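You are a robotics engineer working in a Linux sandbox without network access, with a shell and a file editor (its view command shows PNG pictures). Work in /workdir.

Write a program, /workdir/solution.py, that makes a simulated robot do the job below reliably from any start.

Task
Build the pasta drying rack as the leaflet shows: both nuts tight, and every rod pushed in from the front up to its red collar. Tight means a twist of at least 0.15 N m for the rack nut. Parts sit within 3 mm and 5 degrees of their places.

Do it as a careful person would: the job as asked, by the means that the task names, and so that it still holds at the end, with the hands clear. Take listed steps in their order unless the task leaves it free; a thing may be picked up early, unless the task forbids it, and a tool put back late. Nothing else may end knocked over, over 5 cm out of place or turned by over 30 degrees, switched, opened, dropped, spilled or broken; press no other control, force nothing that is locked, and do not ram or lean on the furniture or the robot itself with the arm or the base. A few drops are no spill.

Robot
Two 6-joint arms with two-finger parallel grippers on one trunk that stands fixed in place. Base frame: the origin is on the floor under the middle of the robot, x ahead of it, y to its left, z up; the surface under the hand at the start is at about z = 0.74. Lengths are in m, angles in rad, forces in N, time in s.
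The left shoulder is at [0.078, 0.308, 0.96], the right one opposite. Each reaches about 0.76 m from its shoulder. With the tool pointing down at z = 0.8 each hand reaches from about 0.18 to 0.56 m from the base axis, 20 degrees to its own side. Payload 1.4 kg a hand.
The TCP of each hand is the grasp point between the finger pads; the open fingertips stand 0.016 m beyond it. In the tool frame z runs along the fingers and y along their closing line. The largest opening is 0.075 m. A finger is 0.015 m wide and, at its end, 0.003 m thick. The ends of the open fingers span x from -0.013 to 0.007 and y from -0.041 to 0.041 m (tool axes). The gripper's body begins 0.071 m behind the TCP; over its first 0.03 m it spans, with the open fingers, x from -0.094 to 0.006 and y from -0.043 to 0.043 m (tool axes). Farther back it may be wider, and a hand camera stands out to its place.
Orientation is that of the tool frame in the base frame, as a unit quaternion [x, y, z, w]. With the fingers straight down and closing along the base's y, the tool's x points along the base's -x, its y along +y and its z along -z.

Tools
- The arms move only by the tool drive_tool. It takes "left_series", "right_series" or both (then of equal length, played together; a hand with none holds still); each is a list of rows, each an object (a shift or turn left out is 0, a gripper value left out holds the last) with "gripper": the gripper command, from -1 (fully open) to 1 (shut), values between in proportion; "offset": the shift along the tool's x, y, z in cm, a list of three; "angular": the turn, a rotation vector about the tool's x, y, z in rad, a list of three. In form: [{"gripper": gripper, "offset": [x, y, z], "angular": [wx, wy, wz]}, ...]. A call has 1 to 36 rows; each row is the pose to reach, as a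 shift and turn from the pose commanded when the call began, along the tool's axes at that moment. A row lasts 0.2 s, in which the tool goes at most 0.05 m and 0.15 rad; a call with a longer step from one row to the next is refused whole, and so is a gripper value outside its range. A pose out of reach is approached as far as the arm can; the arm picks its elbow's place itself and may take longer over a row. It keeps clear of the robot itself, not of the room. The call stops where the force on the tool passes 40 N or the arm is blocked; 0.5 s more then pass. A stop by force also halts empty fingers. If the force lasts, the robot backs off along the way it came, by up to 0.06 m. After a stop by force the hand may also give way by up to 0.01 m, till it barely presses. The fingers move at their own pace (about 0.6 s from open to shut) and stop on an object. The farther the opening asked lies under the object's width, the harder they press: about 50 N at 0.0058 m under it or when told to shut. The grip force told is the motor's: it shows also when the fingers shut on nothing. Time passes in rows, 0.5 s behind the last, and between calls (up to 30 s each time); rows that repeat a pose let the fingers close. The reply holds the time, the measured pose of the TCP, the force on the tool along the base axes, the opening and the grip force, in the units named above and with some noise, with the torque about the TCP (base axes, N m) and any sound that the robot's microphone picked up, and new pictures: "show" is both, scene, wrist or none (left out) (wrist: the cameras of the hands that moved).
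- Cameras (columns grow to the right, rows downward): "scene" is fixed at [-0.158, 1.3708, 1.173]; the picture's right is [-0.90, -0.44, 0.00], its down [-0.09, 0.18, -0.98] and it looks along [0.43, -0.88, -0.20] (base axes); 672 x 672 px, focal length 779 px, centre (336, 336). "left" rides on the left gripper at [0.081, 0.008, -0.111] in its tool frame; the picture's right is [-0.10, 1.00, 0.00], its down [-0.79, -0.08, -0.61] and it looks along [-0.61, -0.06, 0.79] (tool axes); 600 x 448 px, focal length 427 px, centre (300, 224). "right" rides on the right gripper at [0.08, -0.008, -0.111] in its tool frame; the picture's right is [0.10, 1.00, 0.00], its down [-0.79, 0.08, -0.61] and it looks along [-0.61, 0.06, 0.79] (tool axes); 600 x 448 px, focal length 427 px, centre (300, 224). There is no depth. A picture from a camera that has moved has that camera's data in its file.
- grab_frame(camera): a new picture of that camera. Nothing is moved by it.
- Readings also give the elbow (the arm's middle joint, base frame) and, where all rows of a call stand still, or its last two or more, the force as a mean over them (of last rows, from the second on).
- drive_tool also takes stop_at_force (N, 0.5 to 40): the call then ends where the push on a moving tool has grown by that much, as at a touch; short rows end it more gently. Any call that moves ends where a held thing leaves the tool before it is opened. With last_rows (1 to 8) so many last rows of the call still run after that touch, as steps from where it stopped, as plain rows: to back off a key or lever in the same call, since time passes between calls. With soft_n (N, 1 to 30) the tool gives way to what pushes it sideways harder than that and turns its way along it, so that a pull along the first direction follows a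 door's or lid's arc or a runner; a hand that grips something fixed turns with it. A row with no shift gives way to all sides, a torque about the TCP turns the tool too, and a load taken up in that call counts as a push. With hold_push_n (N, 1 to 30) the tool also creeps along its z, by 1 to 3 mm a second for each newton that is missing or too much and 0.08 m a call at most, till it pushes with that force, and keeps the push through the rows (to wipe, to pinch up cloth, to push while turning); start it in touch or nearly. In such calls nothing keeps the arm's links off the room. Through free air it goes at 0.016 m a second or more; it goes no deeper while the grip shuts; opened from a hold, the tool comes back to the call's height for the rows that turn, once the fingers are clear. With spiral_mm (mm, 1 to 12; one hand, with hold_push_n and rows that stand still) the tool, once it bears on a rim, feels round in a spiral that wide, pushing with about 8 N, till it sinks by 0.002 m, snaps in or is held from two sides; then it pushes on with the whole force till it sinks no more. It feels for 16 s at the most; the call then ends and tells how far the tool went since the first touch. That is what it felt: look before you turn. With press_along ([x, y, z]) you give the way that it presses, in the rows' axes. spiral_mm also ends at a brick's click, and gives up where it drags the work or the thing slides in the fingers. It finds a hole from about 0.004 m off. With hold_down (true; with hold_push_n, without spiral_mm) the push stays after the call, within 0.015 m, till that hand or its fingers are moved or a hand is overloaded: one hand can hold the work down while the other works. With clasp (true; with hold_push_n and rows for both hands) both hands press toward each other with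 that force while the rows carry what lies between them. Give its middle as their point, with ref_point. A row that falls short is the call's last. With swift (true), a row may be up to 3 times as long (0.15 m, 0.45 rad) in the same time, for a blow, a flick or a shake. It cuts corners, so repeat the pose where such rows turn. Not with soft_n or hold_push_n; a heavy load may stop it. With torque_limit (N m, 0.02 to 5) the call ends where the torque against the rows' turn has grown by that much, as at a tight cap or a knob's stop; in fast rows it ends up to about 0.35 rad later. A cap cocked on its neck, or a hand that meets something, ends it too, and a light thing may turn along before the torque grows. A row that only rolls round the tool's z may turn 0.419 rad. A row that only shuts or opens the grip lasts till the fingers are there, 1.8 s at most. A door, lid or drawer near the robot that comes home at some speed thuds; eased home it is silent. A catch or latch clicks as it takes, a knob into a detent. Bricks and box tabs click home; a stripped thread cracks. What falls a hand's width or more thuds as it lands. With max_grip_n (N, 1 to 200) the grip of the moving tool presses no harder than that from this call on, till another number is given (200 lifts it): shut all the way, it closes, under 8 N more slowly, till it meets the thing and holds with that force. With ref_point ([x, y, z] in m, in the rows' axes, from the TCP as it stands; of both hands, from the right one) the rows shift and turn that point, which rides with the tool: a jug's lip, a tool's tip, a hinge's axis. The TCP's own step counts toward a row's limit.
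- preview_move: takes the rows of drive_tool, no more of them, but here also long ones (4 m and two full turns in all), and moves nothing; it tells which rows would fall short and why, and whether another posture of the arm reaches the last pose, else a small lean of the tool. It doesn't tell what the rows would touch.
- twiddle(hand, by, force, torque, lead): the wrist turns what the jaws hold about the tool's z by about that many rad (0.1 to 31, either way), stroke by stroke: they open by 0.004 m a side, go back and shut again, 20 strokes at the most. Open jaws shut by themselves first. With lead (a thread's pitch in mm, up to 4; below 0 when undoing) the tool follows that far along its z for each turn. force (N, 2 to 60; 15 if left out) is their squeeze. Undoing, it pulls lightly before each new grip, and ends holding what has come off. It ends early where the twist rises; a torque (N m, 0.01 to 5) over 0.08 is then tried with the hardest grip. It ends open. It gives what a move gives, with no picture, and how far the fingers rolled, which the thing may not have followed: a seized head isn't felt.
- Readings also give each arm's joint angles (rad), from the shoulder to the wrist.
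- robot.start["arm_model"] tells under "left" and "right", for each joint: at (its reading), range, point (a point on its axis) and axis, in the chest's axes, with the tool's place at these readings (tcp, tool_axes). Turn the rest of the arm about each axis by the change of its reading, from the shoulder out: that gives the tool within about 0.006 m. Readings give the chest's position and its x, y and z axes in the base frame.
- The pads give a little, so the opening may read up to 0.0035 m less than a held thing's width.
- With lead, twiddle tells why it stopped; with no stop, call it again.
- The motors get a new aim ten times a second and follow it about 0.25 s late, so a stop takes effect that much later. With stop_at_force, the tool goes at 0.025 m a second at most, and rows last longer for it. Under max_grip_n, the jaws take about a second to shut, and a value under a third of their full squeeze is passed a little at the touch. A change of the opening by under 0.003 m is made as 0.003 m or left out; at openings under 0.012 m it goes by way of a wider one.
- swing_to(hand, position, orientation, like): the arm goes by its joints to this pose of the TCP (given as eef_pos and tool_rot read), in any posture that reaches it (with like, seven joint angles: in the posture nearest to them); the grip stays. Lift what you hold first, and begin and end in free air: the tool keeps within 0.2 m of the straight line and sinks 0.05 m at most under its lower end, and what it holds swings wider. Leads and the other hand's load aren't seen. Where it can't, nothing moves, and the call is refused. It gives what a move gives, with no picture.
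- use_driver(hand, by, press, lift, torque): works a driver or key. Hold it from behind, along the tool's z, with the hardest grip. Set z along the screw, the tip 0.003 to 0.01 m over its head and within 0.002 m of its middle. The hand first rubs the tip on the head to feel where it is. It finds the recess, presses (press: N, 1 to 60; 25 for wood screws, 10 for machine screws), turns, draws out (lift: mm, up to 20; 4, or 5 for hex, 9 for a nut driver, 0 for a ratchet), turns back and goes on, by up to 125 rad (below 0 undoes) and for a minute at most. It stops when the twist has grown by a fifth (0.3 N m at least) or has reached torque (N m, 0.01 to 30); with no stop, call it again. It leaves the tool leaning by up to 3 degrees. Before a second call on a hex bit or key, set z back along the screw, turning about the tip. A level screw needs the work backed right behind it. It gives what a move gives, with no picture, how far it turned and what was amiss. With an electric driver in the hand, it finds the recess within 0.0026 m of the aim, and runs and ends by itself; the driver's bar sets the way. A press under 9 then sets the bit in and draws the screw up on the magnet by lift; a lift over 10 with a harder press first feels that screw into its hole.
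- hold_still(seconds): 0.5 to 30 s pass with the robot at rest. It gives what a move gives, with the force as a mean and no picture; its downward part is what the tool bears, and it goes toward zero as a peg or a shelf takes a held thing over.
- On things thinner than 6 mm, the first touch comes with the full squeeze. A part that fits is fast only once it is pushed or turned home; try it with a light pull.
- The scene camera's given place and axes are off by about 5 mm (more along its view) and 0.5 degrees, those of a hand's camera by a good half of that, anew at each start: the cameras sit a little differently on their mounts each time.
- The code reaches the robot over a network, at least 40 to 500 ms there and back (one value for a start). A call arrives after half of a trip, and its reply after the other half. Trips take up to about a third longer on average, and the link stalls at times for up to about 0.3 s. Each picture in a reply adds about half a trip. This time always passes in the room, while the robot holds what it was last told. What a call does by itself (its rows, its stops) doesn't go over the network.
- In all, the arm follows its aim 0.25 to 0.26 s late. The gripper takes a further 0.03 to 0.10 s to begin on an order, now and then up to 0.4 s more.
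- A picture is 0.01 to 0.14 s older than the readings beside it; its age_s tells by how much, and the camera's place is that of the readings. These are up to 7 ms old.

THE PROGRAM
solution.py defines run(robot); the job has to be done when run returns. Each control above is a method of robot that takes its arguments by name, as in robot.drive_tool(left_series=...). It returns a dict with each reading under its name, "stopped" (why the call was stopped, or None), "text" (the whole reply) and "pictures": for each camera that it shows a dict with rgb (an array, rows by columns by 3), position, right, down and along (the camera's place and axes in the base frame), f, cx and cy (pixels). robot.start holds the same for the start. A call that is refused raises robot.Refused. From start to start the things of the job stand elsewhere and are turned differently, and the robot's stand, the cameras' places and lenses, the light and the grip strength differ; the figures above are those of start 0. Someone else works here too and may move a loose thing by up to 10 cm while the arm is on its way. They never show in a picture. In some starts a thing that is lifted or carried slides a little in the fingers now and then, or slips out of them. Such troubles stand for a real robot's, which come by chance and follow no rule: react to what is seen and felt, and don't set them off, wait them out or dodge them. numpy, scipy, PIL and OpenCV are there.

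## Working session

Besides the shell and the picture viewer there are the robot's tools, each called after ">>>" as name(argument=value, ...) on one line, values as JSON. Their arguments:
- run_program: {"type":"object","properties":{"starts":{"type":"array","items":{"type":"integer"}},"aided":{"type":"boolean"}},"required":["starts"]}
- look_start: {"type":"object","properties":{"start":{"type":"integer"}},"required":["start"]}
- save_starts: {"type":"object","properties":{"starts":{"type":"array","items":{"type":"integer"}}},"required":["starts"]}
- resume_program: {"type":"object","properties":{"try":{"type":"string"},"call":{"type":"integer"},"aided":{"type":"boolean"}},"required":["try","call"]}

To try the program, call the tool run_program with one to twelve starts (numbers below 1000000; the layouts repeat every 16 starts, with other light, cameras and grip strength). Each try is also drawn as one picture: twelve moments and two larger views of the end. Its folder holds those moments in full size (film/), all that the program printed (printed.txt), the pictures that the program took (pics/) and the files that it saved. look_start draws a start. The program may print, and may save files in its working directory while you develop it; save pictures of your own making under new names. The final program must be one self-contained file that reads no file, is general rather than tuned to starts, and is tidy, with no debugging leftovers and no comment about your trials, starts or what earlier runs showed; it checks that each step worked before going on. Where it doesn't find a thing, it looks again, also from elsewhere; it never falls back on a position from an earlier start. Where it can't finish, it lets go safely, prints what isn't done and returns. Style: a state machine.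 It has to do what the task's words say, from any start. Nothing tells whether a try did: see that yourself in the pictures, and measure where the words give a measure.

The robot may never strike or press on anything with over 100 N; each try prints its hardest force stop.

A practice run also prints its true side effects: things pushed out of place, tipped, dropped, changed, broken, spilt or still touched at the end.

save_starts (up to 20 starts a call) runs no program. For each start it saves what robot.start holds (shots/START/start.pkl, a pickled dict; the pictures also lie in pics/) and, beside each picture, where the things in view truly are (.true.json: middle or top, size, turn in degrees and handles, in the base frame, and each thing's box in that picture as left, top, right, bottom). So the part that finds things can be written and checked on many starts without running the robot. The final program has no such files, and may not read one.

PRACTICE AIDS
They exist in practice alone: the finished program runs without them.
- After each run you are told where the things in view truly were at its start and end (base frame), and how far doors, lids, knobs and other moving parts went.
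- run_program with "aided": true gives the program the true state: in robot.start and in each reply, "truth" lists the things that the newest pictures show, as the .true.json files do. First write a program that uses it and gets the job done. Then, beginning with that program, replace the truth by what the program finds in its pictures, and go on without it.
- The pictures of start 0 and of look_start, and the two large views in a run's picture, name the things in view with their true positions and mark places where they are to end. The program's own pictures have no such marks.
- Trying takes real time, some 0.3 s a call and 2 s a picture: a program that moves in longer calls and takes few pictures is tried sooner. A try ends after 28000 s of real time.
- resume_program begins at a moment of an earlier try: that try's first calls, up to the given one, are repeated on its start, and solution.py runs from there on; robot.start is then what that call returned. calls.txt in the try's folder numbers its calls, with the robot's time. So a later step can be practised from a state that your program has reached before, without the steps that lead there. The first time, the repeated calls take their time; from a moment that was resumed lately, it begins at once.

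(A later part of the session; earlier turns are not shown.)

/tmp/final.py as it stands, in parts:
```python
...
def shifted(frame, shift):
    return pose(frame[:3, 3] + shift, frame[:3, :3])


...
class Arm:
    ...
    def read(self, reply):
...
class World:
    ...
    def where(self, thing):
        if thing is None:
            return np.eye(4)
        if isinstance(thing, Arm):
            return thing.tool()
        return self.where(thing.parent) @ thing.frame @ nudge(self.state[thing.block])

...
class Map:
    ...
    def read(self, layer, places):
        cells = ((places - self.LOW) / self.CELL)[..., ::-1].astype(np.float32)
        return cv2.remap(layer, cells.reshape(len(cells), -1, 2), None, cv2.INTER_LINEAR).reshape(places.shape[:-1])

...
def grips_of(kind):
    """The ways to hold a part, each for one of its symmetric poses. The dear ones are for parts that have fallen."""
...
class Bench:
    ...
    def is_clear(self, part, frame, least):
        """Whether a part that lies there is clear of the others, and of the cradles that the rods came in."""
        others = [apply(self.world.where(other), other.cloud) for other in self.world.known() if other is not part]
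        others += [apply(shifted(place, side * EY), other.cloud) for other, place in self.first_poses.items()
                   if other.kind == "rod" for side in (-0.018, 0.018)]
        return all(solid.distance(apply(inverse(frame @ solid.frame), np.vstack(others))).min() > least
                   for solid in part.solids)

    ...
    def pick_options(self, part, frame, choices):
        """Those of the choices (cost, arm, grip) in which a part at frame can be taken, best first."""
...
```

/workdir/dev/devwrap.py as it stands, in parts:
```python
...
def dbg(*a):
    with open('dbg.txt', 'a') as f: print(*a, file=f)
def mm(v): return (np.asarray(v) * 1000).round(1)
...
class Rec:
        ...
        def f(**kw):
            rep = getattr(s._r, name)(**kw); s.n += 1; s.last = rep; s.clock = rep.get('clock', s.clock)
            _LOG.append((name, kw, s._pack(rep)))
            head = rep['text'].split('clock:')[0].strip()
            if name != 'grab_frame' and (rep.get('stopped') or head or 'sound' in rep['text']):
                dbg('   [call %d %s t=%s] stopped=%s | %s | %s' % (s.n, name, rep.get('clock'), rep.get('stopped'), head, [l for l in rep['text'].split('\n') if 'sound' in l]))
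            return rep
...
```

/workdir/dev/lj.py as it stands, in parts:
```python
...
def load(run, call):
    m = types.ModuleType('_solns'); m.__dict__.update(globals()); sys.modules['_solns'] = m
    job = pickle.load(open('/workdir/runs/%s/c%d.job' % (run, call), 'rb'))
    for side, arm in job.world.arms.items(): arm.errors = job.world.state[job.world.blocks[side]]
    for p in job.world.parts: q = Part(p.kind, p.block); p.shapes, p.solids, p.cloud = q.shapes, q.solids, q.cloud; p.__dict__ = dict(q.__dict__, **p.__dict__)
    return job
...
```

>>> run_program(starts=[112,113,114,115,116,117,118,119,120,124,126,127])

```text
start 112: the program ran to its end; ended at 2254 s after 1064 calls; force stops 0; side effects: none; picture: runs/036_start112/film.png
truly, at the start (base frame, m): rack base middle [0.381, -0.014, 0.754], turned 89.0 degrees; rack post middle [0.501, 0.163, 0.87], turned -69.0 degrees; rack post middle [0.567, -0.005, 0.87], turned -69.0 degrees; rack beam middle [0.259, 0.018, 0.752], turned -95.0 degrees; drying rod middle [0.492, 0.373, 0.759], turned -105.0 degrees; drying rod middle [0.483, 0.339, 0.759], turned -105.0 degrees; drying rod middle [0.475, 0.308, 0.759], turned -105.0 degrees; drying rod middle [0.466, 0.276, 0.759], turned -105.0 degrees; drying rod middle [0.433, -0.31, 0.759], turned -105.0 degrees; drying rod middle [0.425, -0.342, 0.759], turned -105.0 degrees; drying rod middle [0.416, -0.374, 0.759], turned -105.0 degrees; drying rod middle [0.407, -0.406, 0.759], turned -105.0 degrees; drying rod middle [0.398, -0.439, 0.759], turned -105.0 degrees; rack nut middle [0.253, 0.316, 0.75], turned -93.0 degrees; rack nut middle [0.246, -0.226, 0.75], turned -104.0 degrees; rod cradle middle [0.416, -0.374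, 0.75], turned -105.0 degrees
truly, at the end (base frame, m): rack base middle [0.381, -0.014, 0.754], turned 89.0 degrees; rack post middle [0.383, 0.172, 0.872], turned -2.0 degrees; rack post middle [0.379, -0.2, 0.872], turned -3.0 degrees; rack beam middle [0.382, -0.014, 0.97], turned -91.0 degrees; drying rod middle [0.383, 0.138, 0.97], turned -91.0 degrees; drying rod middle [0.383, 0.1, 0.97], turned -91.0 degrees; drying rod middle [0.383, 0.062, 0.97], turned -91.0 degrees; drying rod middle [0.382, 0.024, 0.97], turned -91.0 degrees; drying rod middle [0.382, -0.014, 0.97], turned -91.0 degrees; drying rod middle [0.381, -0.052, 0.97], turned -91.0 degrees; drying rod middle [0.381, -0.09, 0.97], turned -91.0 degrees; drying rod middle [0.38, -0.128, 0.969], turned -91.0 degrees; drying rod middle [0.38, -0.166, 0.969], turned -90.0 degrees; rack nut middle [0.383, 0.172, 0.992], turned 159.0 degrees; rod cradle middle [0.417, -0.374, 0.75], turned -105.0 degrees; rod cradle middle [0.481, 0.328, 0.75], turned -106.0 degrees
The rack is built.

start 113: the program ran to its end; ended at 2526 s after 1127 calls; force stops 0; side effects: none; picture: runs/036_start113/film.png
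truly, at the start (base frame, m): rack base middle [0.381, 0.093, 0.754], turned -89.0 degrees; rack post middle [0.512, 0.266, 0.87], turned -83.0 degrees; rack post middle [0.533, 0.087, 0.87], turned -83.0 degrees; rack beam middle [0.247, 0.085, 0.752], turned -86.0 degrees; drying rod middle [0.349, 0.527, 0.759], turned -61.0 degrees; drying rod middle [0.366, 0.497, 0.759], turned -61.0 degrees; drying rod middle [0.382, 0.468, 0.759], turned -61.0 degrees; drying rod middle [0.398, 0.439, 0.759], turned -61.0 degrees; drying rod middle [0.428, -0.209, 0.759], turned -101.0 degrees; drying rod middle [0.421, -0.241, 0.759], turned -101.0 degrees; drying rod middle [0.415, -0.274, 0.759], turned -101.0 degrees; drying rod middle [0.408, -0.306, 0.759], turned -101.0 degrees; drying rod middle [0.402, -0.34, 0.759], turned -101.0 degrees; rack nut middle [0.214, 0.418, 0.75], turned 84.0 degrees; rack nut middle [0.211, -0.165, 0.75], turned -74.0 degrees; rod cradle middle [0.415, -0.274, 0.75], turned -101.0 degrees
truly, at the end (base frame, m): rack base middle [0.381, 0.093, 0.754], turned -89.0 degrees; rack post middle [0.377, 0.279, 0.872], turned -90.0 degrees; rack post middle [0.386, -0.093, 0.872], turned 180.0 degrees; rack beam middle [0.382, 0.094, 0.97], turned 91.0 degrees; drying rod middle [0.378, 0.246, 0.97], turned -89.0 degrees; drying rod middle [0.379, 0.208, 0.97], turned -89.0 degrees; drying rod middle [0.38, 0.17, 0.97], turned -89.0 degrees; drying rod middle [0.381, 0.132, 0.97], turned -89.0 degrees; drying rod middle [0.382, 0.094, 0.97], turned -89.0 degrees; drying rod middle [0.383, 0.056, 0.97], turned -89.0 degrees; drying rod middle [0.383, 0.018, 0.97], turned -89.0 degrees; drying rod middle [0.384, -0.02, 0.97], turned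 -89.0 degrees; drying rod middle [0.385, -0.058, 0.97], turned -89.0 degrees; rack nut middle [0.377, 0.279, 0.992], turned 157.0 degrees; rod cradle middle [0.372, 0.488, 0.75], turned -60.0 degrees; rod cradle middle [0.419, -0.28, 0.75], turned -100.0 degrees
The rack is built.

start 114: the program ran to its end; ended at 2512 s after 1091 calls; force stops 0; side effects: none; picture: runs/036_start114/film.png
truly, at the start (base frame, m): rack base middle [0.447, 0.044, 0.754], turned -91.0 degrees; rack post middle [0.579, 0.178, 0.87], turned -96.0 degrees; rack post middle [0.56, -0.001, 0.87], turned -96.0 degrees; rack beam middle [0.286, 0.026, 0.752], turned -94.0 degrees; drying rod middle [0.472, 0.473, 0.759], turned -98.0 degrees; drying rod middle [0.467, 0.439, 0.759], turned -98.0 degrees; drying rod middle [0.462, 0.406, 0.759], turned -98.0 degrees; drying rod middle [0.458, 0.373, 0.759], turned -98.0 degrees; drying rod middle [0.503, -0.241, 0.759], turned -87.0 degrees; drying rod middle [0.505, -0.274, 0.759], turned -87.0 degrees; drying rod middle [0.506, -0.307, 0.759], turned -87.0 degrees; drying rod middle [0.508, -0.34, 0.759], turned -87.0 degrees; drying rod middle [0.51, -0.375, 0.759], turned -87.0 degrees; rack nut middle [0.326, 0.309, 0.75], turned -125.0 degrees; rack nut middle [0.341, -0.247, 0.75], turned -88.0 degrees; rod cradle middle [0.465, 0.423, 0.75], turned -98.0 degrees
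truly, at the end (base frame, m): rack base middle [0.447, 0.044, 0.754], turned -91.0 degrees; rack post middle [0.451, 0.23, 0.872], turned -93.0 degrees; rack post middle [0.444, -0.142, 0.872], turned -3.0 degrees; rack beam middle [0.448, 0.043, 0.97], turned -91.0 degrees; drying rod middle [0.45, 0.195, 0.969], turned -91.0 degrees; drying rod middle [0.45, 0.157, 0.969], turned -91.0 degrees; drying rod middle [0.449, 0.119, 0.969], turned -91.0 degrees; drying rod middle [0.449, 0.081, 0.97], turned -91.0 degrees; drying rod middle [0.448, 0.043, 0.969], turned -91.0 degrees; drying rod middle [0.447, 0.005, 0.969], turned -91.0 degrees; drying rod middle [0.447, -0.033, 0.969], turned -91.0 degrees; drying rod middle [0.446, -0.071, 0.969], turned -91.0 degrees; drying rod middle [0.446, -0.109, 0.969], turned -91.0 degrees; rack nut middle [0.451, 0.23, 0.992], turned 75.0 degrees; rod cradle middle [0.467, 0.426, 0.75], turned -100.0 degrees; rod cradle middle [0.507, -0.309, 0.75], turned -86.0 degrees
The rack is built.

start 115: the program ran to its end; ended at 2491 s after 1074 calls; force stops 0; side effects: none; picture: runs/036_start115/film.png
truly, at the start (base frame, m): rack base middle [0.475, 0.031, 0.754], turned -89.0 degrees; rack post middle [0.674, 0.164, 0.87], turned -108.0 degrees; rack post middle [0.62, -0.007, 0.87], turned -108.0 degrees; rack beam middle [0.368, 0.031, 0.752], turned -85.0 degrees; drying rod middle [0.548, 0.418, 0.759], turned -90.0 degrees; drying rod middle [0.548, 0.384, 0.759], turned -90.0 degrees; drying rod middle [0.548, 0.351, 0.759], turned -90.0 degrees; drying rod middle [0.548, 0.318, 0.759], turned -90.0 degrees; drying rod middle [0.487, -0.255, 0.759], turned -82.0 degrees; drying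 rod middle [0.492, -0.288, 0.759], turned -82.0 degrees; drying rod middle [0.496, -0.321, 0.759], turned -82.0 degrees; drying rod middle [0.501, -0.353, 0.759], turned -82.0 degrees; drying rod middle [0.505, -0.387, 0.759], turned -82.0 degrees; rack nut middle [0.329, 0.3, 0.75], turned -79.0 degrees; rack nut middle [0.313, -0.265, 0.75], turned -97.0 degrees; rod cradle middle [0.496, -0.321, 0.75], turned -82.0 degrees
truly, at the end (base frame, m): rack base middle [0.475, 0.031, 0.754], turned -89.0 degrees; rack post middle [0.473, 0.217, 0.872], turned -91.0 degrees; rack post middle [0.478, -0.155, 0.872], turned 179.0 degrees; rack beam middle [0.476, 0.03, 0.97], turned 91.0 degrees; drying rod middle [0.473, 0.182, 0.97], turned -89.0 degrees; drying rod middle [0.474, 0.144, 0.97], turned -89.0 degrees; drying rod middle [0.475, 0.106, 0.97], turned -89.0 degrees; drying rod middle [0.475, 0.068, 0.97], turned -89.0 degrees; drying rod middle [0.476, 0.03, 0.97], turned -89.0 degrees; drying rod middle [0.476, -0.008, 0.97], turned -89.0 degrees; drying rod middle [0.477, -0.046, 0.97], turned -89.0 degrees; drying rod middle [0.477, -0.084, 0.97], turned -89.0 degrees; drying rod middle [0.478, -0.122, 0.97], turned -89.0 degrees; rack nut middle [0.473, 0.217, 0.992], turned -131.0 degrees; rack nut middle [0.478, -0.155, 0.992], turned -125.0 degrees; rod cradle middle [0.499, -0.325, 0.75], turned -81.0 degrees
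The rack is built.

start 116: the program ran to its end; ended at 2510 s after 1013 calls; force stops 0; side effects: none; picture: runs/036_start116/film.png
truly, at the start (base frame, m): rack base middle [0.47, 0.021, 0.754], turned -85.0 degrees; rack post middle [0.682, 0.083, 0.87], turned -113.0 degrees; rack post middle [0.611, -0.083, 0.87], turned -113.0 degrees; rack beam middle [0.323, 0.028, 0.752], turned 95.0 degrees; drying rod middle [0.522, 0.4, 0.759], turned -94.0 degrees; drying rod middle [0.52, 0.366, 0.759], turned -94.0 degrees; drying rod middle [0.518, 0.333, 0.759], turned -94.0 degrees; drying rod middle [0.515, 0.3, 0.759], turned -94.0 degrees; drying rod middle [0.474, -0.314, 0.759], turned -91.0 degrees; drying rod middle [0.474, -0.347, 0.759], turned -91.0 degrees; drying rod middle [0.473, -0.38, 0.759], turned -91.0 degrees; drying rod middle [0.472, -0.413, 0.759], turned -91.0 degrees; drying rod middle [0.471, -0.447, 0.759], turned -91.0 degrees; rack nut middle [0.344, 0.312, 0.75], turned -88.0 degrees; rack nut middle [0.389, -0.234, 0.75], turned 46.0 degrees; rod cradle middle [0.473, -0.381, 0.75], turned -91.0 degrees
truly, at the end (base frame, m): rack base middle [0.47, 0.021, 0.754], turned -85.0 degrees; rack post middle [0.453, 0.206, 0.872], turned -86.0 degrees; rack post middle [0.487, -0.164, 0.872], turned -177.0 degrees; rack beam middle [0.47, 0.021, 0.97], turned -85.0 degrees; drying rod middle [0.456, 0.172, 0.97], turned -85.0 degrees; drying rod middle [0.46, 0.134, 0.97], turned -85.0 degrees; drying rod middle [0.463, 0.096, 0.97], turned -85.0 degrees; drying rod middle [0.466, 0.058, 0.97], turned -85.0 degrees; drying rod middle [0.47, 0.021, 0.97], turned -85.0 degrees; drying rod middle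 [0.473, -0.017, 0.97], turned -85.0 degrees; drying rod middle [0.476, -0.055, 0.97], turned -85.0 degrees; drying rod middle [0.48, -0.093, 0.97], turned -85.0 degrees; drying rod middle [0.483, -0.131, 0.97], turned -85.0 degrees; rack nut middle [0.453, 0.206, 0.992], turned -85.0 degrees; rod cradle middle [0.473, -0.382, 0.75], turned -91.0 degrees; rod cradle middle [0.519, 0.353, 0.75], turned -95.0 degrees
The rack is built.

start 117: the program ran to its end; ended at 2366 s after 1062 calls; force stops 0; side effects: none; picture: runs/036_start117/film.png
truly, at the start (base frame, m): rack base middle [0.368, 0.14, 0.754], turned -90.0 degrees; rack post middle [0.587, 0.223, 0.87], turned -107.0 degrees; rack post middle [0.534, 0.051, 0.87], turned -107.0 degrees; rack beam middle [0.243, 0.123, 0.752], turned -100.0 degrees; drying rod middle [0.369, 0.548, 0.759], turned -79.0 degrees; drying rod middle [0.376, 0.514, 0.759], turned -79.0 degrees; drying rod middle [0.382, 0.482, 0.759], turned -79.0 degrees; drying rod middle [0.388, 0.449, 0.759], turned -79.0 degrees; drying rod middle [0.439, -0.142, 0.759], turned -106.0 degrees; drying rod middle [0.43, -0.173, 0.759], turned -106.0 degrees; drying rod middle [0.421, -0.205, 0.759], turned -106.0 degrees; drying rod middle [0.413, -0.237, 0.759], turned -106.0 degrees; drying rod middle [0.403, -0.27, 0.759], turned -106.0 degrees; rack nut middle [0.198, 0.451, 0.75], turned -92.0 degrees; rack nut middle [0.251, -0.18, 0.75], turned -77.0 degrees; rod cradle middle [0.421, -0.206, 0.75], turned -106.0 degrees
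truly, at the end (base frame, m): rack base middle [0.401, 0.14, 0.754], turned -94.0 degrees; rack post middle [0.414, 0.325, 0.872], turned -95.0 degrees; rack post middle [0.389, -0.046, 0.872], turned 174.0 degrees; rack beam middle [0.402, 0.139, 0.97], turned -94.0 degrees; drying rod middle [0.412, 0.291, 0.969], turned -94.0 degrees; drying rod middle [0.409, 0.253, 0.969], turned -94.0 degrees; drying rod middle [0.407, 0.215, 0.969], turned -94.0 degrees; drying rod middle [0.404, 0.177, 0.97], turned -94.0 degrees; drying rod middle [0.402, 0.139, 0.97], turned -94.0 degrees; drying rod middle [0.399, 0.101, 0.97], turned -94.0 degrees; drying rod middle [0.397, 0.063, 0.97], turned -94.0 degrees; drying rod middle [0.394, 0.026, 0.97], turned -94.0 degrees; drying rod middle [0.392, -0.012, 0.97], turned -94.0 degrees; rack nut middle [0.414, 0.325, 0.992], turned 2.0 degrees; rack nut middle [0.389, -0.046, 0.992], turned -128.0 degrees; rod cradle middle [0.38, 0.504, 0.75], turned -81.0 degrees
The rack is built.

start 118: the program ran to its end; ended at 2355 s after 1051 calls; force stops 0; side effects: none; picture: runs/036_start118/film.png
truly, at the start (base frame, m): rack base middle [0.395, 0.039, 0.754], turned -92.0 degrees; rack post middle [0.513, 0.151, 0.87], turned -88.0 degrees; rack post middle [0.519, -0.029, 0.87], turned -88.0 degrees; rack beam middle [0.263, 0.085, 0.752], turned -101.0 degrees; drying rod middle [0.367, 0.463, 0.759], turned -73.0 degrees; drying rod middle [0.377, 0.43, 0.759], turned -73.0 degrees; drying rod middle [0.387, 0.399, 0.759], turned -73.0 degrees; drying rod middle [0.397, 0.367, 0.759], turned -73.0 degrees; drying rod middle [0.415, -0.256, 0.759], turned -92.0 degrees; drying rod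 middle [0.414, -0.289, 0.759], turned -92.0 degrees; drying rod middle [0.413, -0.322, 0.759], turned -92.0 degrees; drying rod middle [0.412, -0.355, 0.759], turned -92.0 degrees; drying rod middle [0.411, -0.389, 0.759], turned -92.0 degrees; rack nut middle [0.227, 0.335, 0.75], turned -93.0 degrees; rack nut middle [0.279, -0.17, 0.75], turned -102.0 degrees; post rest middle [0.516, 0.061, 0.753], turned -88.0 degrees
truly, at the end (base frame, m): rack base middle [0.395, 0.038, 0.754], turned -92.0 degrees; rack post middle [0.4, 0.224, 0.872], turned -93.0 degrees; rack post middle [0.389, -0.147, 0.872], turned -3.0 degrees; rack beam middle [0.395, 0.039, 0.97], turned -92.0 degrees; drying rod middle [0.399, 0.191, 0.969], turned -92.0 degrees; drying rod middle [0.398, 0.153, 0.97], turned -92.0 degrees; drying rod middle [0.397, 0.115, 0.97], turned -92.0 degrees; drying rod middle [0.396, 0.077, 0.97], turned -92.0 degrees; drying rod middle [0.395, 0.039, 0.97], turned -92.0 degrees; drying rod middle [0.394, 0.001, 0.97], turned -92.0 degrees; drying rod middle [0.393, -0.037, 0.97], turned -92.0 degrees; drying rod middle [0.392, -0.075, 0.97], turned -92.0 degrees; drying rod middle [0.391, -0.113, 0.97], turned -92.0 degrees; rack nut middle [0.4, 0.224, 0.992], turned -176.0 degrees; rack nut middle [0.389, -0.147, 0.992], turned -143.0 degrees; rod cradle middle [0.385, 0.413, 0.75], turned -73.0 degrees
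The rack is built.

start 119: the program ran to its end; ended at 2361 s after 1056 calls; force stops 0; side effects: none; picture: runs/036_start119/film.png
truly, at the start (base frame, m): rack base middle [0.377, -0.053, 0.754], turned -101.0 degrees; rack post middle [0.52, 0.04, 0.87], turned -90.0 degrees; rack post middle [0.52, -0.14, 0.87], turned -90.0 degrees; rack beam middle [0.607, -0.143, 0.752], turned -83.0 degrees; drying rod middle [0.427, 0.342, 0.759], turned -82.0 degrees; drying rod middle [0.432, 0.308, 0.759], turned -82.0 degrees; drying rod middle [0.437, 0.275, 0.759], turned -82.0 degrees; drying rod middle [0.442, 0.242, 0.759], turned -82.0 degrees; drying rod middle [0.395, -0.351, 0.759], turned -91.0 degrees; drying rod middle [0.395, -0.384, 0.759], turned -91.0 degrees; drying rod middle [0.394, -0.417, 0.759], turned -91.0 degrees; drying rod middle [0.393, -0.45, 0.759], turned -91.0 degrees; drying rod middle [0.393, -0.484, 0.759], turned -91.0 degrees; rack nut middle [0.23, 0.258, 0.75], turned -68.0 degrees; rack nut middle [0.218, -0.356, 0.75], turned -121.0 degrees; rod cradle middle [0.394, -0.417, 0.75], turned -91.0 degrees
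truly, at the end (base frame, m): rack base middle [0.377, -0.053, 0.754], turned -101.0 degrees; rack post middle [0.412, 0.13, 0.872], turned -102.0 degrees; rack post middle [0.342, -0.235, 0.872], turned -12.0 degrees; rack beam middle [0.377, -0.053, 0.97], turned 79.0 degrees; drying rod middle [0.405, 0.097, 0.97], turned -100.0 degrees; drying rod middle [0.398, 0.059, 0.97], turned -101.0 degrees; drying rod middle [0.391, 0.022, 0.97], turned -101.0 degrees; drying rod middle [0.384, -0.016, 0.97], turned -101.0 degrees; drying rod middle [0.377, -0.053, 0.97], turned -101.0 degrees; drying rod middle [0.369, -0.09, 0.97], turned -101.0 degrees; drying rod middle [0.362, -0.127, 0.97], turned -101.0 degrees; drying rod middle [0.355, -0.165, 0.97], turned -101.0 degrees; drying rod middle [0.348, -0.202, 0.97], turned -101.0 degrees; rack nut middle [0.412, 0.13, 0.992], turned 6.0 degrees; rod cradle middle [0.398, -0.417, 0.75], turned -91.0 degrees; rod cradle middle [0.436, 0.292, 0.75], turned -82.0 degrees
The rack is built.

start 120: the program ran to its end; ended at 2213 s after 1093 calls; force stops 0; side effects: none; picture: runs/036_start120/film.png
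truly, at the start (base frame, m): rack base middle [0.392, 0.006, 0.754], turned -86.0 degrees; rack post middle [0.542, 0.054, 0.87], turned -86.0 degrees; rack post middle [0.553, -0.126, 0.87], turned -86.0 degrees; rack beam middle [0.246, 0.007, 0.752], turned -90.0 degrees; drying rod middle [0.476, 0.424, 0.759], turned -84.0 degrees; drying rod middle [0.479, 0.39, 0.759], turned -84.0 degrees; drying rod middle [0.482, 0.357, 0.759], turned -84.0 degrees; drying rod middle [0.486, 0.325, 0.759], turned -84.0 degrees; drying rod middle [0.5, -0.274, 0.759], turned -107.0 degrees; drying rod middle [0.49, -0.306, 0.759], turned -107.0 degrees; drying rod middle [0.481, -0.337, 0.759], turned -107.0 degrees; drying rod middle [0.471, -0.369, 0.759], turned -107.0 degrees; drying rod middle [0.461, -0.402, 0.759], turned -107.0 degrees; rack nut middle [0.291, 0.293, 0.75], turned -115.0 degrees; rack nut middle [0.266, -0.25, 0.75], turned -114.0 degrees; rod cradle middle [0.481, 0.375, 0.75], turned -84.0 degrees
truly, at the end (base frame, m): rack base middle [0.392, 0.006, 0.754], turned -86.0 degrees; rack post middle [0.378, 0.191, 0.872], turned -177.0 degrees; rack post middle [0.406, -0.18, 0.872], turned -88.0 degrees; rack beam middle [0.392, 0.005, 0.97], turned 94.0 degrees; drying rod middle [0.38, 0.157, 0.97], turned -86.0 degrees; drying rod middle [0.383, 0.119, 0.97], turned -86.0 degrees; drying rod middle [0.386, 0.081, 0.97], turned -86.0 degrees; drying rod middle [0.389, 0.043, 0.97], turned -86.0 degrees; drying rod middle [0.392, 0.005, 0.97], turned -86.0 degrees; drying rod middle [0.394, -0.032, 0.97], turned -86.0 degrees; drying rod middle [0.397, -0.07, 0.97], turned -86.0 degrees; drying rod middle [0.4, -0.108, 0.97], turned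 -86.0 degrees; drying rod middle [0.403, -0.146, 0.97], turned -86.0 degrees; rack nut middle [0.378, 0.191, 0.992], turned -176.0 degrees; rack nut middle [0.406, -0.18, 0.992], turned -164.0 degrees; rod cradle middle [0.482, 0.376, 0.75], turned -84.0 degrees
The rack is built.

start 124: the program ran to its end; ended at 2518 s after 1161 calls; force stops 0; side effects: none; picture: runs/036_start124/film.png
truly, at the start (base frame, m): rack base middle [0.383, 0.125, 0.754], turned 91.0 degrees; rack post middle [0.561, 0.122, 0.87], turned -109.0 degrees; rack post middle [0.502, -0.048, 0.87], turned -109.0 degrees; rack beam middle [0.239, 0.098, 0.752], turned -91.0 degrees; drying rod middle [0.426, 0.494, 0.759], turned -96.0 degrees; drying rod middle [0.423, 0.46, 0.759], turned -96.0 degrees; drying rod middle [0.419, 0.427, 0.759], turned -96.0 degrees; drying rod middle [0.416, 0.395, 0.759], turned -96.0 degrees; drying rod middle [0.43, -0.169, 0.759], turned -100.0 degrees; drying rod middle [0.424, -0.201, 0.759], turned -100.0 degrees; drying rod middle [0.418, -0.234, 0.759], turned -100.0 degrees; drying rod middle [0.412, -0.266, 0.759], turned -100.0 degrees; drying rod middle [0.406, -0.3, 0.759], turned -100.0 degrees; rack nut middle [0.26, 0.415, 0.75], turned -112.0 degrees; rack nut middle [0.211, -0.197, 0.75], turned -82.0 degrees; rod cradle middle [0.418, -0.234, 0.75], turned -100.0 degrees
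truly, at the end (base frame, m): rack base middle [0.384, 0.094, 0.754], turned 91.0 degrees; rack post middle [0.382, 0.28, 0.872], turned -91.0 degrees; rack beam middle [0.385, 0.095, 0.97], turned -89.0 degrees; drying rod middle [0.383, 0.247, 0.97], turned -89.0 degrees; drying rod middle [0.383, 0.209, 0.97], turned -89.0 degrees; drying rod middle [0.384, 0.171, 0.97], turned -89.0 degrees; drying rod middle [0.384, 0.132, 0.97], turned -89.0 degrees; drying rod middle [0.385, 0.095, 0.97], turned -89.0 degrees; drying rod middle [0.385, 0.057, 0.97], turned -89.0 degrees; drying rod middle [0.386, 0.019, 0.97], turned -89.0 degrees; drying rod middle [0.386, -0.02, 0.97], turned -89.0 degrees; drying rod middle [0.387, -0.058, 0.97], turned -89.0 degrees; rack nut middle [0.382, 0.28, 0.992], turned 157.0 degrees; rod cradle middle [0.426, 0.447, 0.75], turned -97.0 degrees; rod cradle middle [0.421, -0.237, 0.75], turned -99.0 degrees
POST: the post has shifted in the hand
NUT: the nut is not where it was
ROD: the left arm was stopped: a pose was out of reach
The rack is built.

start 126: the program ran to its end; ended at 2300 s after 1218 calls; force stops 0; side effects: none; picture: runs/036_start126/film.png
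truly, at the start (base frame, m): rack base middle [0.498, 0.167, 0.754], turned -91.0 degrees; rack post middle [0.649, 0.161, 0.87], turned -96.0 degrees; rack post middle [0.631, -0.018, 0.87], turned -96.0 degrees; rack beam middle [0.337, 0.121, 0.752], turned -97.0 degrees; drying rod middle [0.541, 0.564, 0.759], turned -82.0 degrees; drying rod middle [0.545, 0.53, 0.759], turned -82.0 degrees; drying rod middle [0.55, 0.497, 0.759], turned -82.0 degrees; drying rod middle [0.554, 0.464, 0.759], turned -82.0 degrees; drying rod middle [0.574, -0.164, 0.759], turned -111.0 degrees; drying rod middle [0.562, -0.195, 0.759], turned -111.0 degrees; drying rod middle [0.55, -0.226, 0.759], turned -111.0 degrees; drying rod middle [0.538, -0.256, 0.759], turned -111.0 degrees; drying rod middle [0.526, -0.288, 0.759], turned -111.0 degrees; rack nut middle [0.386, 0.42, 0.75], turned -89.0 degrees; rack nut middle [0.41, -0.14, 0.75], turned -98.0 degrees; rod cradle middle [0.55, -0.226, 0.75], turned -111.0 degrees
truly, at the end (base frame, m): rack base middle [0.499, 0.137, 0.754], turned -92.0 degrees; rack post middle [0.505, 0.323, 0.872], turned -93.0 degrees; rack post middle [0.493, -0.049, 0.872], turned -94.0 degrees; rack beam middle [0.499, 0.137, 0.97], turned 88.0 degrees; drying rod middle [0.504, 0.289, 0.97], turned -92.0 degrees; drying rod middle [0.503, 0.251, 0.97], turned -92.0 degrees; drying rod middle [0.501, 0.213, 0.97], turned -92.0 degrees; drying rod middle [0.5, 0.175, 0.97], turned -92.0 degrees; drying rod middle [0.499, 0.137, 0.97], turned -92.0 degrees; drying rod middle [0.498, 0.099, 0.97], turned -92.0 degrees; drying rod middle [0.497, 0.061, 0.97], turned -92.0 degrees; drying rod middle [0.496, 0.023, 0.97], turned -92.0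 degrees; drying rod middle [0.495, -0.015, 0.97], turned -92.0 degrees; rack nut middle [0.505, 0.323, 0.992], turned -174.0 degrees; rack nut middle [0.493, -0.049, 0.992], turned -68.0 degrees; rod cradle middle [0.549, 0.514, 0.75], turned -83.0 degrees
The rack is built.

start 127: the program ran to its end; ended at 2200 s after 1101 calls; force stops 0; side effects: none; picture: runs/036_start127/film.png
truly, at the start (base frame, m): rack base middle [0.508, -0.013, 0.754], turned -89.0 degrees; rack post middle [0.616, 0.11, 0.87], turned -89.0 degrees; rack post middle [0.619, -0.07, 0.87], turned -89.0 degrees; rack beam middle [0.356, -0.005, 0.752], turned -95.0 degrees; drying rod middle [0.575, 0.41, 0.759], turned -104.0 degrees; drying rod middle [0.567, 0.377, 0.759], turned -104.0 degrees; drying rod middle [0.558, 0.345, 0.759], turned -104.0 degrees; drying rod middle [0.55, 0.313, 0.759], turned -104.0 degrees; drying rod middle [0.578, -0.313, 0.759], turned -100.0 degrees; drying rod middle [0.573, -0.346, 0.759], turned -100.0 degrees; drying rod middle [0.567, -0.378, 0.759], turned -100.0 degrees; drying rod middle [0.561, -0.411, 0.759], turned -100.0 degrees; drying rod middle [0.555, -0.445, 0.759], turned -100.0 degrees; rack nut middle [0.373, 0.258, 0.75], turned -109.0 degrees; rack nut middle [0.353, -0.294, 0.75], turned -152.0 degrees; rod cradle middle [0.563, 0.362, 0.75], turned -104.0 degrees
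truly, at the end (base frame, m): rack base middle [0.508, -0.013, 0.754], turned -89.0 degrees; rack post middle [0.504, 0.173, 0.872], turned -1.0 degrees; rack post middle [0.512, -0.199, 0.872], turned -91.0 degrees; rack beam middle [0.508, -0.014, 0.97], turned 91.0 degrees; drying rod middle [0.504, 0.138, 0.97], turned -89.0 degrees; drying rod middle [0.505, 0.1, 0.97], turned -89.0 degrees; drying rod middle [0.506, 0.062, 0.97], turned -89.0 degrees; drying rod middle [0.507, 0.024, 0.97], turned -89.0 degrees; drying rod middle [0.508, -0.014, 0.97], turned -89.0 degrees; drying rod middle [0.508, -0.051, 0.97], turned -89.0 degrees; drying rod middle [0.509, -0.09, 0.97], turned -89.0 degrees; drying rod middle [0.51, -0.127, 0.97], turned -89.0 degrees; drying rod middle [0.511, -0.165, 0.97], turned -89.0 degrees; rack nut middle [0.504, 0.173, 0.992], turned -25.0 degrees; rod cradle middle [0.567, -0.383, 0.75], turned -99.0 degrees; rod cradle middle [0.564, 0.362, 0.75], turned -106.0 degrees
POST: the post slipped out of the left hand
NUT: the nut is not where it was
The rack is built.
```

```bash
cd /workdir; for r in runs/036_start*; do echo "${r: -3} $(awk '/^   wring/ {s=s sprintf(" %.1f/%.1f/%.2f",$2,$3,$4)} /===== (NUT|ROD)/ && s {n=split(s,a," "); t=""; for(i=(n>4?n-3:1);i<=n;i++) t=t" "a[i]; printf "[%s ] ", t; s=""}' $r/dbg.txt) $(grep '^check' $r/dbg.txt | tail -11 | awk '{printf "%s ", $NF}') $(grep -c '===== PRESS' $r/dbg.txt) $(grep '^upright' $r/dbg.txt)"; done; grep -h "sound" runs/036_start*/dbg.txt | cut -c1-200 | head -20; grep -n -B12 -A6 "SETBACK ROD" runs/036_start124/dbg.txt | cut -c1-220
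```

```text
112 [ 0.6/1.6/0.30 0.6/1.0/0.40 0.7/1.7/0.37 0.7/1.8/0.43 ] [ 0.5/0.2/0.25 0.6/0.3/0.36 0.7/0.9/0.33 0.8/1.3/0.43 ]  0.0 0.0 0.2 0.1 0.1 0.1 0.1 0.1 -0.1 0.5 0.3  0 
113 [ 0.7/2.0/0.37 0.7/2.0/0.40 0.7/1.9/0.39 0.7/1.8/0.42 ] [ 0.6/0.9/0.38 0.7/1.4/0.33 0.8/1.9/0.40 0.8/2.5/0.44 ]  -0.1 -0.2 -0.1 -0.5 -0.1 0.1 -0.0 0.2 0.2 0.2 0.4  0 
114 [ 0.4/0.5/0.23 0.5/0.3/0.34 0.6/0.6/0.40 0.7/1.4/0.46 ] [ 0.4/0.3/0.23 0.5/0.2/0.26 0.6/0.3/0.33 0.7/0.7/0.49 ]  -0.1 0.4 0.3 0.3 0.2 0.1 0.0 0.4 0.2 0.2 0.3  0 
115 [ 0.4/0.4/0.24 0.5/0.5/0.27 0.6/1.1/0.47 ] [ 0.5/0.6/0.38 0.6/0.7/0.30 0.7/1.2/0.39 0.8/1.8/0.42 ]  -0.1 -0.0 -0.3 -0.2 0.0 0.2 0.1 0.1 0.0 0.5 -0.2  0 
116 [ 0.6/1.8/0.33 0.6/1.5/0.40 0.7/2.0/0.37 0.7/1.7/0.42 ] [ 0.6/1.0/0.33 0.7/1.5/0.35 0.8/2.0/0.41 0.8/2.0/0.52 ]  0.2 0.2 -0.0 0.1 0.0 0.0 0.2 0.1 -0.0 1.0 0.4  0 
117 [ 0.4/0.6/0.29 0.5/0.6/0.41 0.6/0.8/0.44 ] [ 0.5/0.4/0.33 0.6/0.9/0.35 0.7/1.9/0.40 0.7/1.7/0.44 ]  -0.2 -0.3 -0.1 -0.2 -0.3 -0.2 -0.2 -0.3 -0.1 0.5 -0.0  0 
118 [ 0.4/0.4/0.31 0.5/0.4/0.34 0.6/0.9/0.54 ] [ 0.4/0.3/0.23 0.5/0.3/0.32 0.6/0.5/0.40 0.7/1.1/0.45 ]  -0.0 0.2 0.2 0.1 -0.1 0.3 0.2 0.4 0.3 0.3 0.9  0 upright -0.6
119 [ 0.6/0.7/0.36 0.7/1.1/0.36 0.8/1.8/0.40 0.8/2.1/0.42 ] [ 0.6/2.0/0.31 0.6/2.1/0.33 0.6/2.1/0.38 0.6/1.8/0.45 ]  -0.1 -0.0 -0.1 -0.2 -0.0 -0.0 -0.1 -0.1 -0.2 0.6 0.5  0 
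120 [ 0.4/1.1/0.20 0.5/1.8/0.25 0.5/1.3/0.34 0.6/1.7/0.45 ] [ 0.4/0.4/0.27 0.5/0.5/0.39 0.6/0.8/0.37 0.7/0.8/0.43 ]  0.0 -0.1 0.7 0.0 0.1 0.1 0.1 -0.1 -0.0 0.9 1.2  0 
124 [ 0.4/0.6/0.23 0.5/0.5/0.37 0.6/0.9/0.48 ] [ 0.4/0.2/0.23 0.5/0.4/0.30 0.6/0.9/0.37 0.7/1.4/0.49 ]  -0.3 0.1 -0.0 0.2 0.2 0.3 0.3 0.3 0.3 -0.4 0.6  0 
126 [ 0.5/0.6/0.28 0.6/0.8/0.40 0.7/0.8/0.41 0.8/1.1/0.43 ] [ 0.6/0.5/0.31 0.7/1.3/0.34 0.8/1.8/0.41 0.8/1.6/0.45 ]  -0.1 -0.0 -0.4 -0.2 -0.3 0.0 0.0 0.1 0.0 0.6 -0.1  0 
127 [ 0.4/0.5/0.23 0.5/0.5/0.34 0.6/0.8/0.37 0.7/1.2/0.47 ] [ 0.6/0.3/0.36 0.7/1.1/0.38 0.8/1.4/0.38 0.9/1.9/0.43 ]  0.4 0.2 0.2 0.5 0.5 0.3 -0.0 0.4 -0.1 1.2 1.2  0 
574-  pic 199 c878 left jump [-0.2 -0.2 -0.2] [ 0.05  0.02 -0.12] 0.4s base:11/11/11 beam:77/78/88 rest:26/50/76 post:13/13/14,5/5/5
575-  pic 200 c879 scene jump [-0.  -0.  -0.1] [-0. -0. -0.] 0.3s base:48/52/52 beam:53/56/86 rest:39/68/78 post:65/65/65,85/86/86 nut:13/15/15,23/27/27
576-released rod [(78, 83, 84), (68, 70, 70), (51, 64, 88)] [ 5.  -0.  -0.2] [ 0.   -0.06  0.01]
577-===== ROD call 879 t 1998.3
578-pick rod left cost 0.26 [-42.   0.   5.] 30.0
579-  pic 201 c881 left jump [-0.2  0.7 -0.3] [ 0.1   0.05 -0.  ] 0.2s 
580-confirm rod (75, 82, 82)
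581-  pic 202 c883 left jump [ 0.1  0.3 -0. ] [ 0.03 -0.07  0.01] 0.2s 
582-confirm rod (68, 82, 82)
583-grasp rod left width 8.8 miss [-3.   1.6 -0.1]
584-  pic 203 c890 left jump [-0.3 -2.1 -0.6] [-0.35  0.18 -0.07] 1.0s rod:29/34/34
585-rod 0.152 left roll 0.0
586:!!!!! SETBACK ROD the left arm was stopped: a pose was out of reach call 891
587-===== RECOVER call 891 t 2032.0
588-  pic 204 c896 left jump [ 0.1  0.  -0. ] [ 0.02 -0.04  0.1 ] 0.3s beam:59/60/69 post:4/4/4 nut:5/9/9 rod:26/31/34
589-  pic 205 c897 scene jump [-0.  -0.1 -0.1] [-0.   -0.01 -0.  ] 0.4s base:48/52/52 beam:56/61/90 rest:39/68/78 post:65/65/65,85/86/86 nut:24/27/27,23/27/27 rod:71/74/74
590-  pic 206 c898 right jump [0. 0. 0.] [0. 0. 0.] 0.0s 
591-  pic 207 c899 scene jump [-0.  -0.  -0.1] [-0. -0.  0.] 0.2s base:49/52/52 beam:57/61/90 rest:39/68/78 post:65/65/65,85/86/86 nut:23/27/27,23/27/27 rod:72/73/73
592-===== ROD call 899 t 2040.2
```

View /workdir/runs/036_start124/film.png

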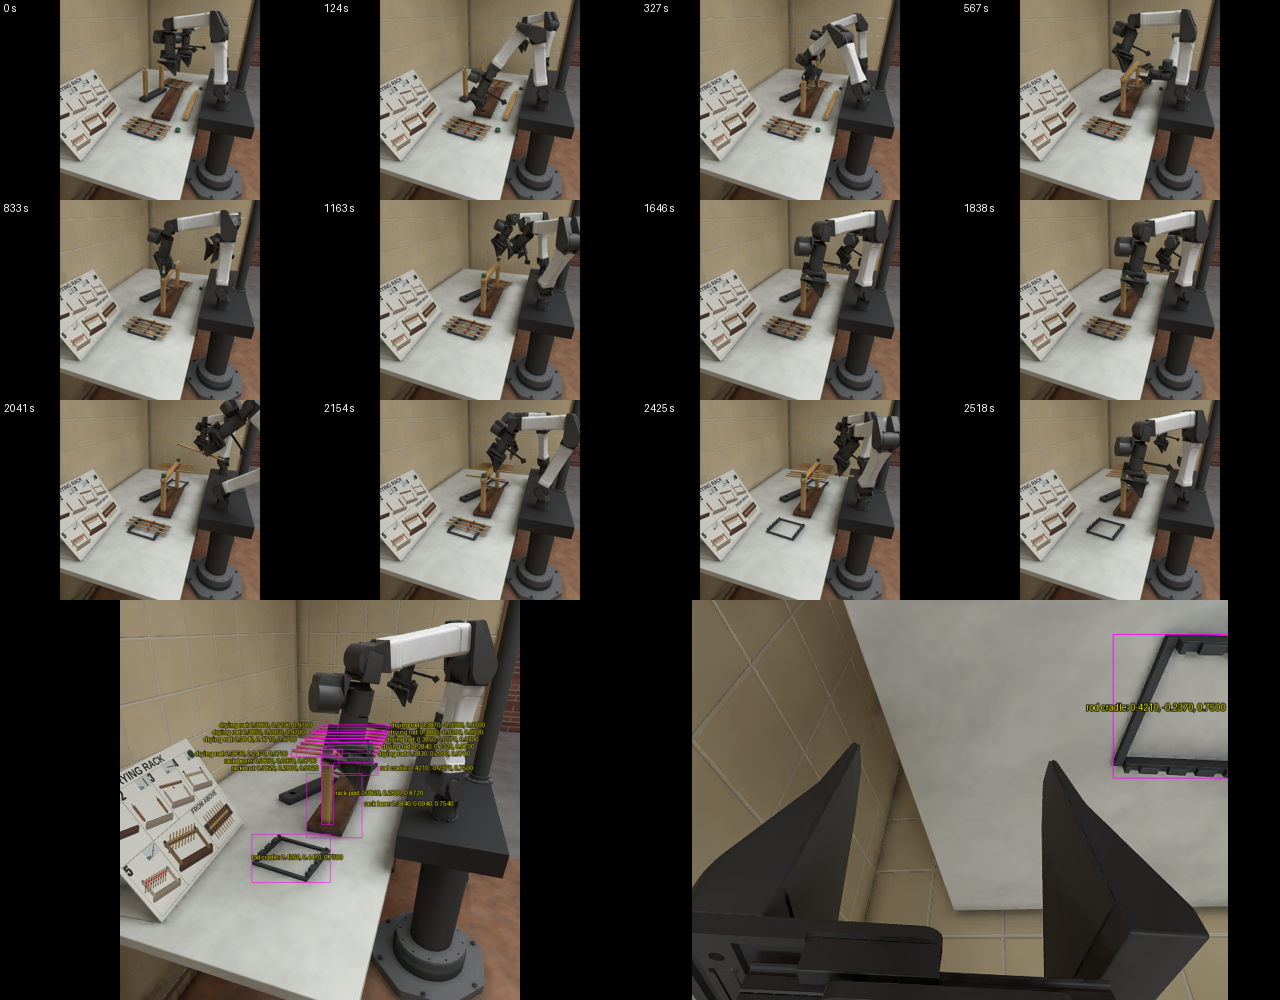

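```bash
cd /workdir; python3 - <<'EOF'
import pickle, numpy as np
L = pickle.load(open('runs/036_start124/log.pkl','rb'))
for i in (889, 891, 892, 893):
    n, kw, r = L[i]
    print(i, n, {k: (len(v) if isinstance(v, list) else v) for k, v in kw.items()}); print('  ', r['text'][:900].replace('\n', ' | '))
EOF
grep -c "out of reach" runs/03[46]_start*/dbg.txt | grep -v ":0"; cat dev/cj.py | head -20
```

```text
889 drive_tool {'left_series': 5}
   clock: 2022.5 | left_eef_pos: [0.3878, 0.5034, 0.8023] | left_tool_rot: [0.042, 0.961, -0.012, 0.273] | left_ft_force: [-0.1, -1.0, -3.2] | left_ft_torque: [0.06, -0.02, 0.0] | left_grip_width: 0.0088 | left_finger_force: 54.9 | left_joint angles: [-0.642, 0.417, 0.0, 2.119, 0.175, 1.215, -0.649] | left_elbow: [0.162, 0.3759, 1.2011] | right_eef_pos: [0.353, -0.0776, 1.0579] | right_tool_rot: [-0.648, 0.679, 0.255, 0.233] | right_ft_force: [-0.3, -1.2, 0.1] | right_ft_torque: [-0.08, 0.02, -0.01] | right_grip_width: 0.0697 | right_finger_force: 0.0 | right_joint angles: [0.463, 0.161, 0.0, 1.401, 1.23, 0.944, -0.948] | right_elbow: [0.116, -0.2719, 1.221] | left joints allow a turn about the tool's z of: [1.396, -2.793] | chest position: [-0.0, 0.0, 0.96] | chest axes: [[1.0, 0.0, 0.0], [0.0, 1.0, 0.0], [0.0, 0.0, 1.0]]
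891 drive_tool {'left_series': 33}
   clock: 2032.0 | left_eef_pos: [0.1642, 0.2785, 1.1311] | left_tool_rot: [-0.124, 0.9, -0.075, 0.41] | left_ft_force: [1.1, -0.3, -1.6] | left_ft_torque: [-0.04, -0.02, -0.07] | left_grip_width: 0.0088 | left_finger_force: 54.6 | left_joint angles: [0.543, -0.932, 0.0, 1.791, 1.487, 1.943, 0.656] | left_elbow: [-0.1051, 0.3992, 1.117] | left hand out of reach, approached as far as the arm can: row 21 (row 21: joint 4 at its end (1 is at the shoulder); short by 0.014 m and 0.035 rad) | right_eef_pos: [0.353, -0.0774, 1.0581] | right_tool_rot: [-0.648, 0.679, 0.254, 0.234] | right_ft_force: [-2.0, -0.9, -0.7] | right_ft_torque: [-0.07, 0.0, -0.01] | right_grip_width: 0.0697 | right_finger_force: 0.0 | right_joint angles: [0.463, 0.162, 0.0, 1.401, 1.229, 0.944, -0.949] | right_elbow: [0.116, -0.2719, 1.221] | left joints allow a turn about the tool's z of: [0.0, 0.0] | chest position: [-0.0, 0.0, 0.96] | chest axes: [[1.0, 0.0, 0
892 hold_still {'seconds': 0.5}
   clock: 2033.1 | left_eef_pos: [0.1642, 0.2785, 1.1312] | left_tool_rot: [-0.124, 0.9, -0.074, 0.411] | left_ft_force: [0.7, 0.5, -2.5] | left_mean force: [1.47, -0.76, -1.83] | left_ft_torque: [-0.07, -0.02, -0.05] | left_grip_width: 0.0088 | left_finger_force: 55.1 | left_joint angles: [0.543, -0.932, 0.0, 1.791, 1.487, 1.943, 0.656] | left_elbow: [-0.1051, 0.3992, 1.117] | right_eef_pos: [0.353, -0.0774, 1.0581] | right_tool_rot: [-0.648, 0.679, 0.254, 0.234] | right_ft_force: [-1.0, -0.6, -0.8] | right_mean force: [-1.28, -0.41, -0.59] | right_ft_torque: [-0.06, 0.03, 0.01] | right_grip_width: 0.0697 | right_finger_force: 0.1 | right_joint angles: [0.463, 0.162, 0.0, 1.401, 1.229, 0.944, -0.949] | right_elbow: [0.116, -0.2719, 1.221] | chest position: [-0.0, 0.0, 0.96] | chest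 axes: [[1.0, 0.0, 0.0], [0.0, 1.0, 0.0], [0.0, 0.0, 1.0]]
893 swing_to {'hand': 'right', 'position': 3, 'like': 7, 'orientation': 4}
   clock: 2034.1 | left_eef_pos: [0.1642, 0.2785, 1.1312] | left_tool_rot: [-0.124, 0.9, -0.074, 0.411] | left_ft_force: [1.6, -0.6, -1.5] | left_ft_torque: [-0.01, -0.03, -0.05] | left_grip_width: 0.0088 | left_finger_force: 54.6 | left_joint angles: [0.543, -0.934, 0.0, 1.789, 1.487, 1.943, 0.656] | left_elbow: [-0.1051, 0.3992, 1.117] | right_eef_pos: [0.3532, -0.0779, 1.0582] | right_tool_rot: [-0.648, 0.679, 0.254, 0.234] | right_ft_force: [2.8, 0.8, 2.0] | right_ft_torque: [0.01, -0.05, -0.01] | right_grip_width: 0.0697 | right_finger_force: 0.1 | right_joint angles: [0.461, 0.161, 0.0, 1.401, 1.229, 0.944, -0.948] | right_elbow: [0.116, -0.2719, 1.221] | chest position: [-0.0, 0.0, 0.96] | chest axes: [[1.0, 0.0, 0.0], [0.0, 1.0, 0.0], [0.0, 0.0, 1.0]]
runs/036_start124/dbg.txt:1
"""reconstruct joint commands of a run: table(run) -> {side: [(call, nrows, cmd, joints, clock, force, moved)]}"""
exec(open('/workdir/dev/lj.py').read())
def table(run):
    L = pickle.load(open('/workdir/runs/%s/log.pkl' % run, 'rb'))
    import glob, re
    c0 = min(int(re.search(r'c(\d+)\.job', f).group(1)) for f in glob.glob('/workdir/runs/%s/c*.job' % run))
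    job = load(run, c0); out = {}
    for side, arm in job.world.arms.items():
        C = arm.nominal(arm.command)[0]; cmd = arm.command.copy(); rows = []
        for i, (n, kw, r) in enumerate(L):
            if side + '_joint angles' not in r or i == 0: continue
            arm.read(r); s = (kw or {}).get(side + '_series')
            if s:
                C = C @ pose(np.array(s[-1]['offset']) / 100, turn(np.array(s[-1]['angular'])))
                if r['stopped']: C = arm.nominal(arm.joints)[0]
                q = arm.solve(C, arm.joints, arm.nominal, margin=-0.5)
                cmd = arm.joints.copy() if q is None else q
            rows.append((i, len(s or ()), cmd.copy(), arm.joints.copy(), r['clock'], arm.force.copy(), bool(s and 'gripper' in s[-1])))
        out[side] = rows
    return out
```

```bash
cd /workdir; cat > /tmp/t2.py <<'EOF'
exec(open('/workdir/dev/lj.py').read())
import re
rng = np.random.default_rng(1)
for run in sys.argv[1:]:
    call = int(re.findall(r'===== NUT call (\d+)', open('/workdir/runs/%s/dbg.txt' % run).read())[0])
    job = load(run, call); w = job.world; bad = []; n = 0
    for nut in job.nuts:
        home = w.where(nut)
        for _ in range(14):
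            d = rng.uniform(0.04, 0.1); a = rng.uniform(0, 2 * np.pi); f = shifted(home, d * np.array([np.cos(a), np.sin(a), 0]))
            if f[0, 3] < 0.18 or not job.is_clear(nut, f, 0.004): continue
            every = [(g.cost, arm, g) for arm in job.arms for g in grips_of('nut')]
            n += 1
            if not job.pick_options(nut, f, every):
                gap = next(g for g in (0.04, 0.03, 0.025, 0.02, 0.015, 0.01, 0.004) if job.is_clear(nut, f, g))
                bad.append((mm(f[:2, 3]).round().tolist(), gap))
    print(run, n, bad, flush=True)
EOF
python3 /tmp/t2.py 036_start{112,113,114,117,119} > /tmp/o1 & python3 /tmp/t2.py 036_start{118,120,124,126,127} > /tmp/o2; wait; cat /tmp/o1 /tmp/o2; grep -h -A3 "found nut" runs/03[0-6]_start*/dbg.txt | grep "found" | head -20
```

```text
036_start112 22 [([194.0, -210.0], 0.04)]
036_start113 13 []
036_start114 24 []
036_start117 18 [([191.0, -151.0], 0.04), ([199.0, -237.0], 0.04), ([210.0, -246.0], 0.04), ([203.0, 360.0], 0.04)]
036_start119 19 [([194.0, -322.0], 0.04), ([198.0, 290.0], 0.04), ([189.0, 284.0], 0.04), ([190.0, 330.0], 0.04), ([198.0, 288.0], 0.04)]
036_start118 19 [([351.0, -158.0], 0.004), ([186.0, 329.0], 0.04)]
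036_start120 25 [([207.0, 308.0], 0.04), ([366.0, 232.0], 0.004), ([212.0, -320.0], 0.04)]
036_start124 17 []
036_start126 25 []
036_start127 27 []
found nut [251.6 336.1 752.4] [-0.08 -0.08 -0.99]
found nut [251.4 335.7 751. ] [0.01 0.02 1.  ]
found nut [ 300.6 -330.8  751.6] [-0.01  0.    1.  ]
found nut [ 222.8 -209.9  751.3] [ 0.03 -0.03  1.  ]
found nut [305.  217.6 750.3] [-0.02  0.07  1.  ]
```

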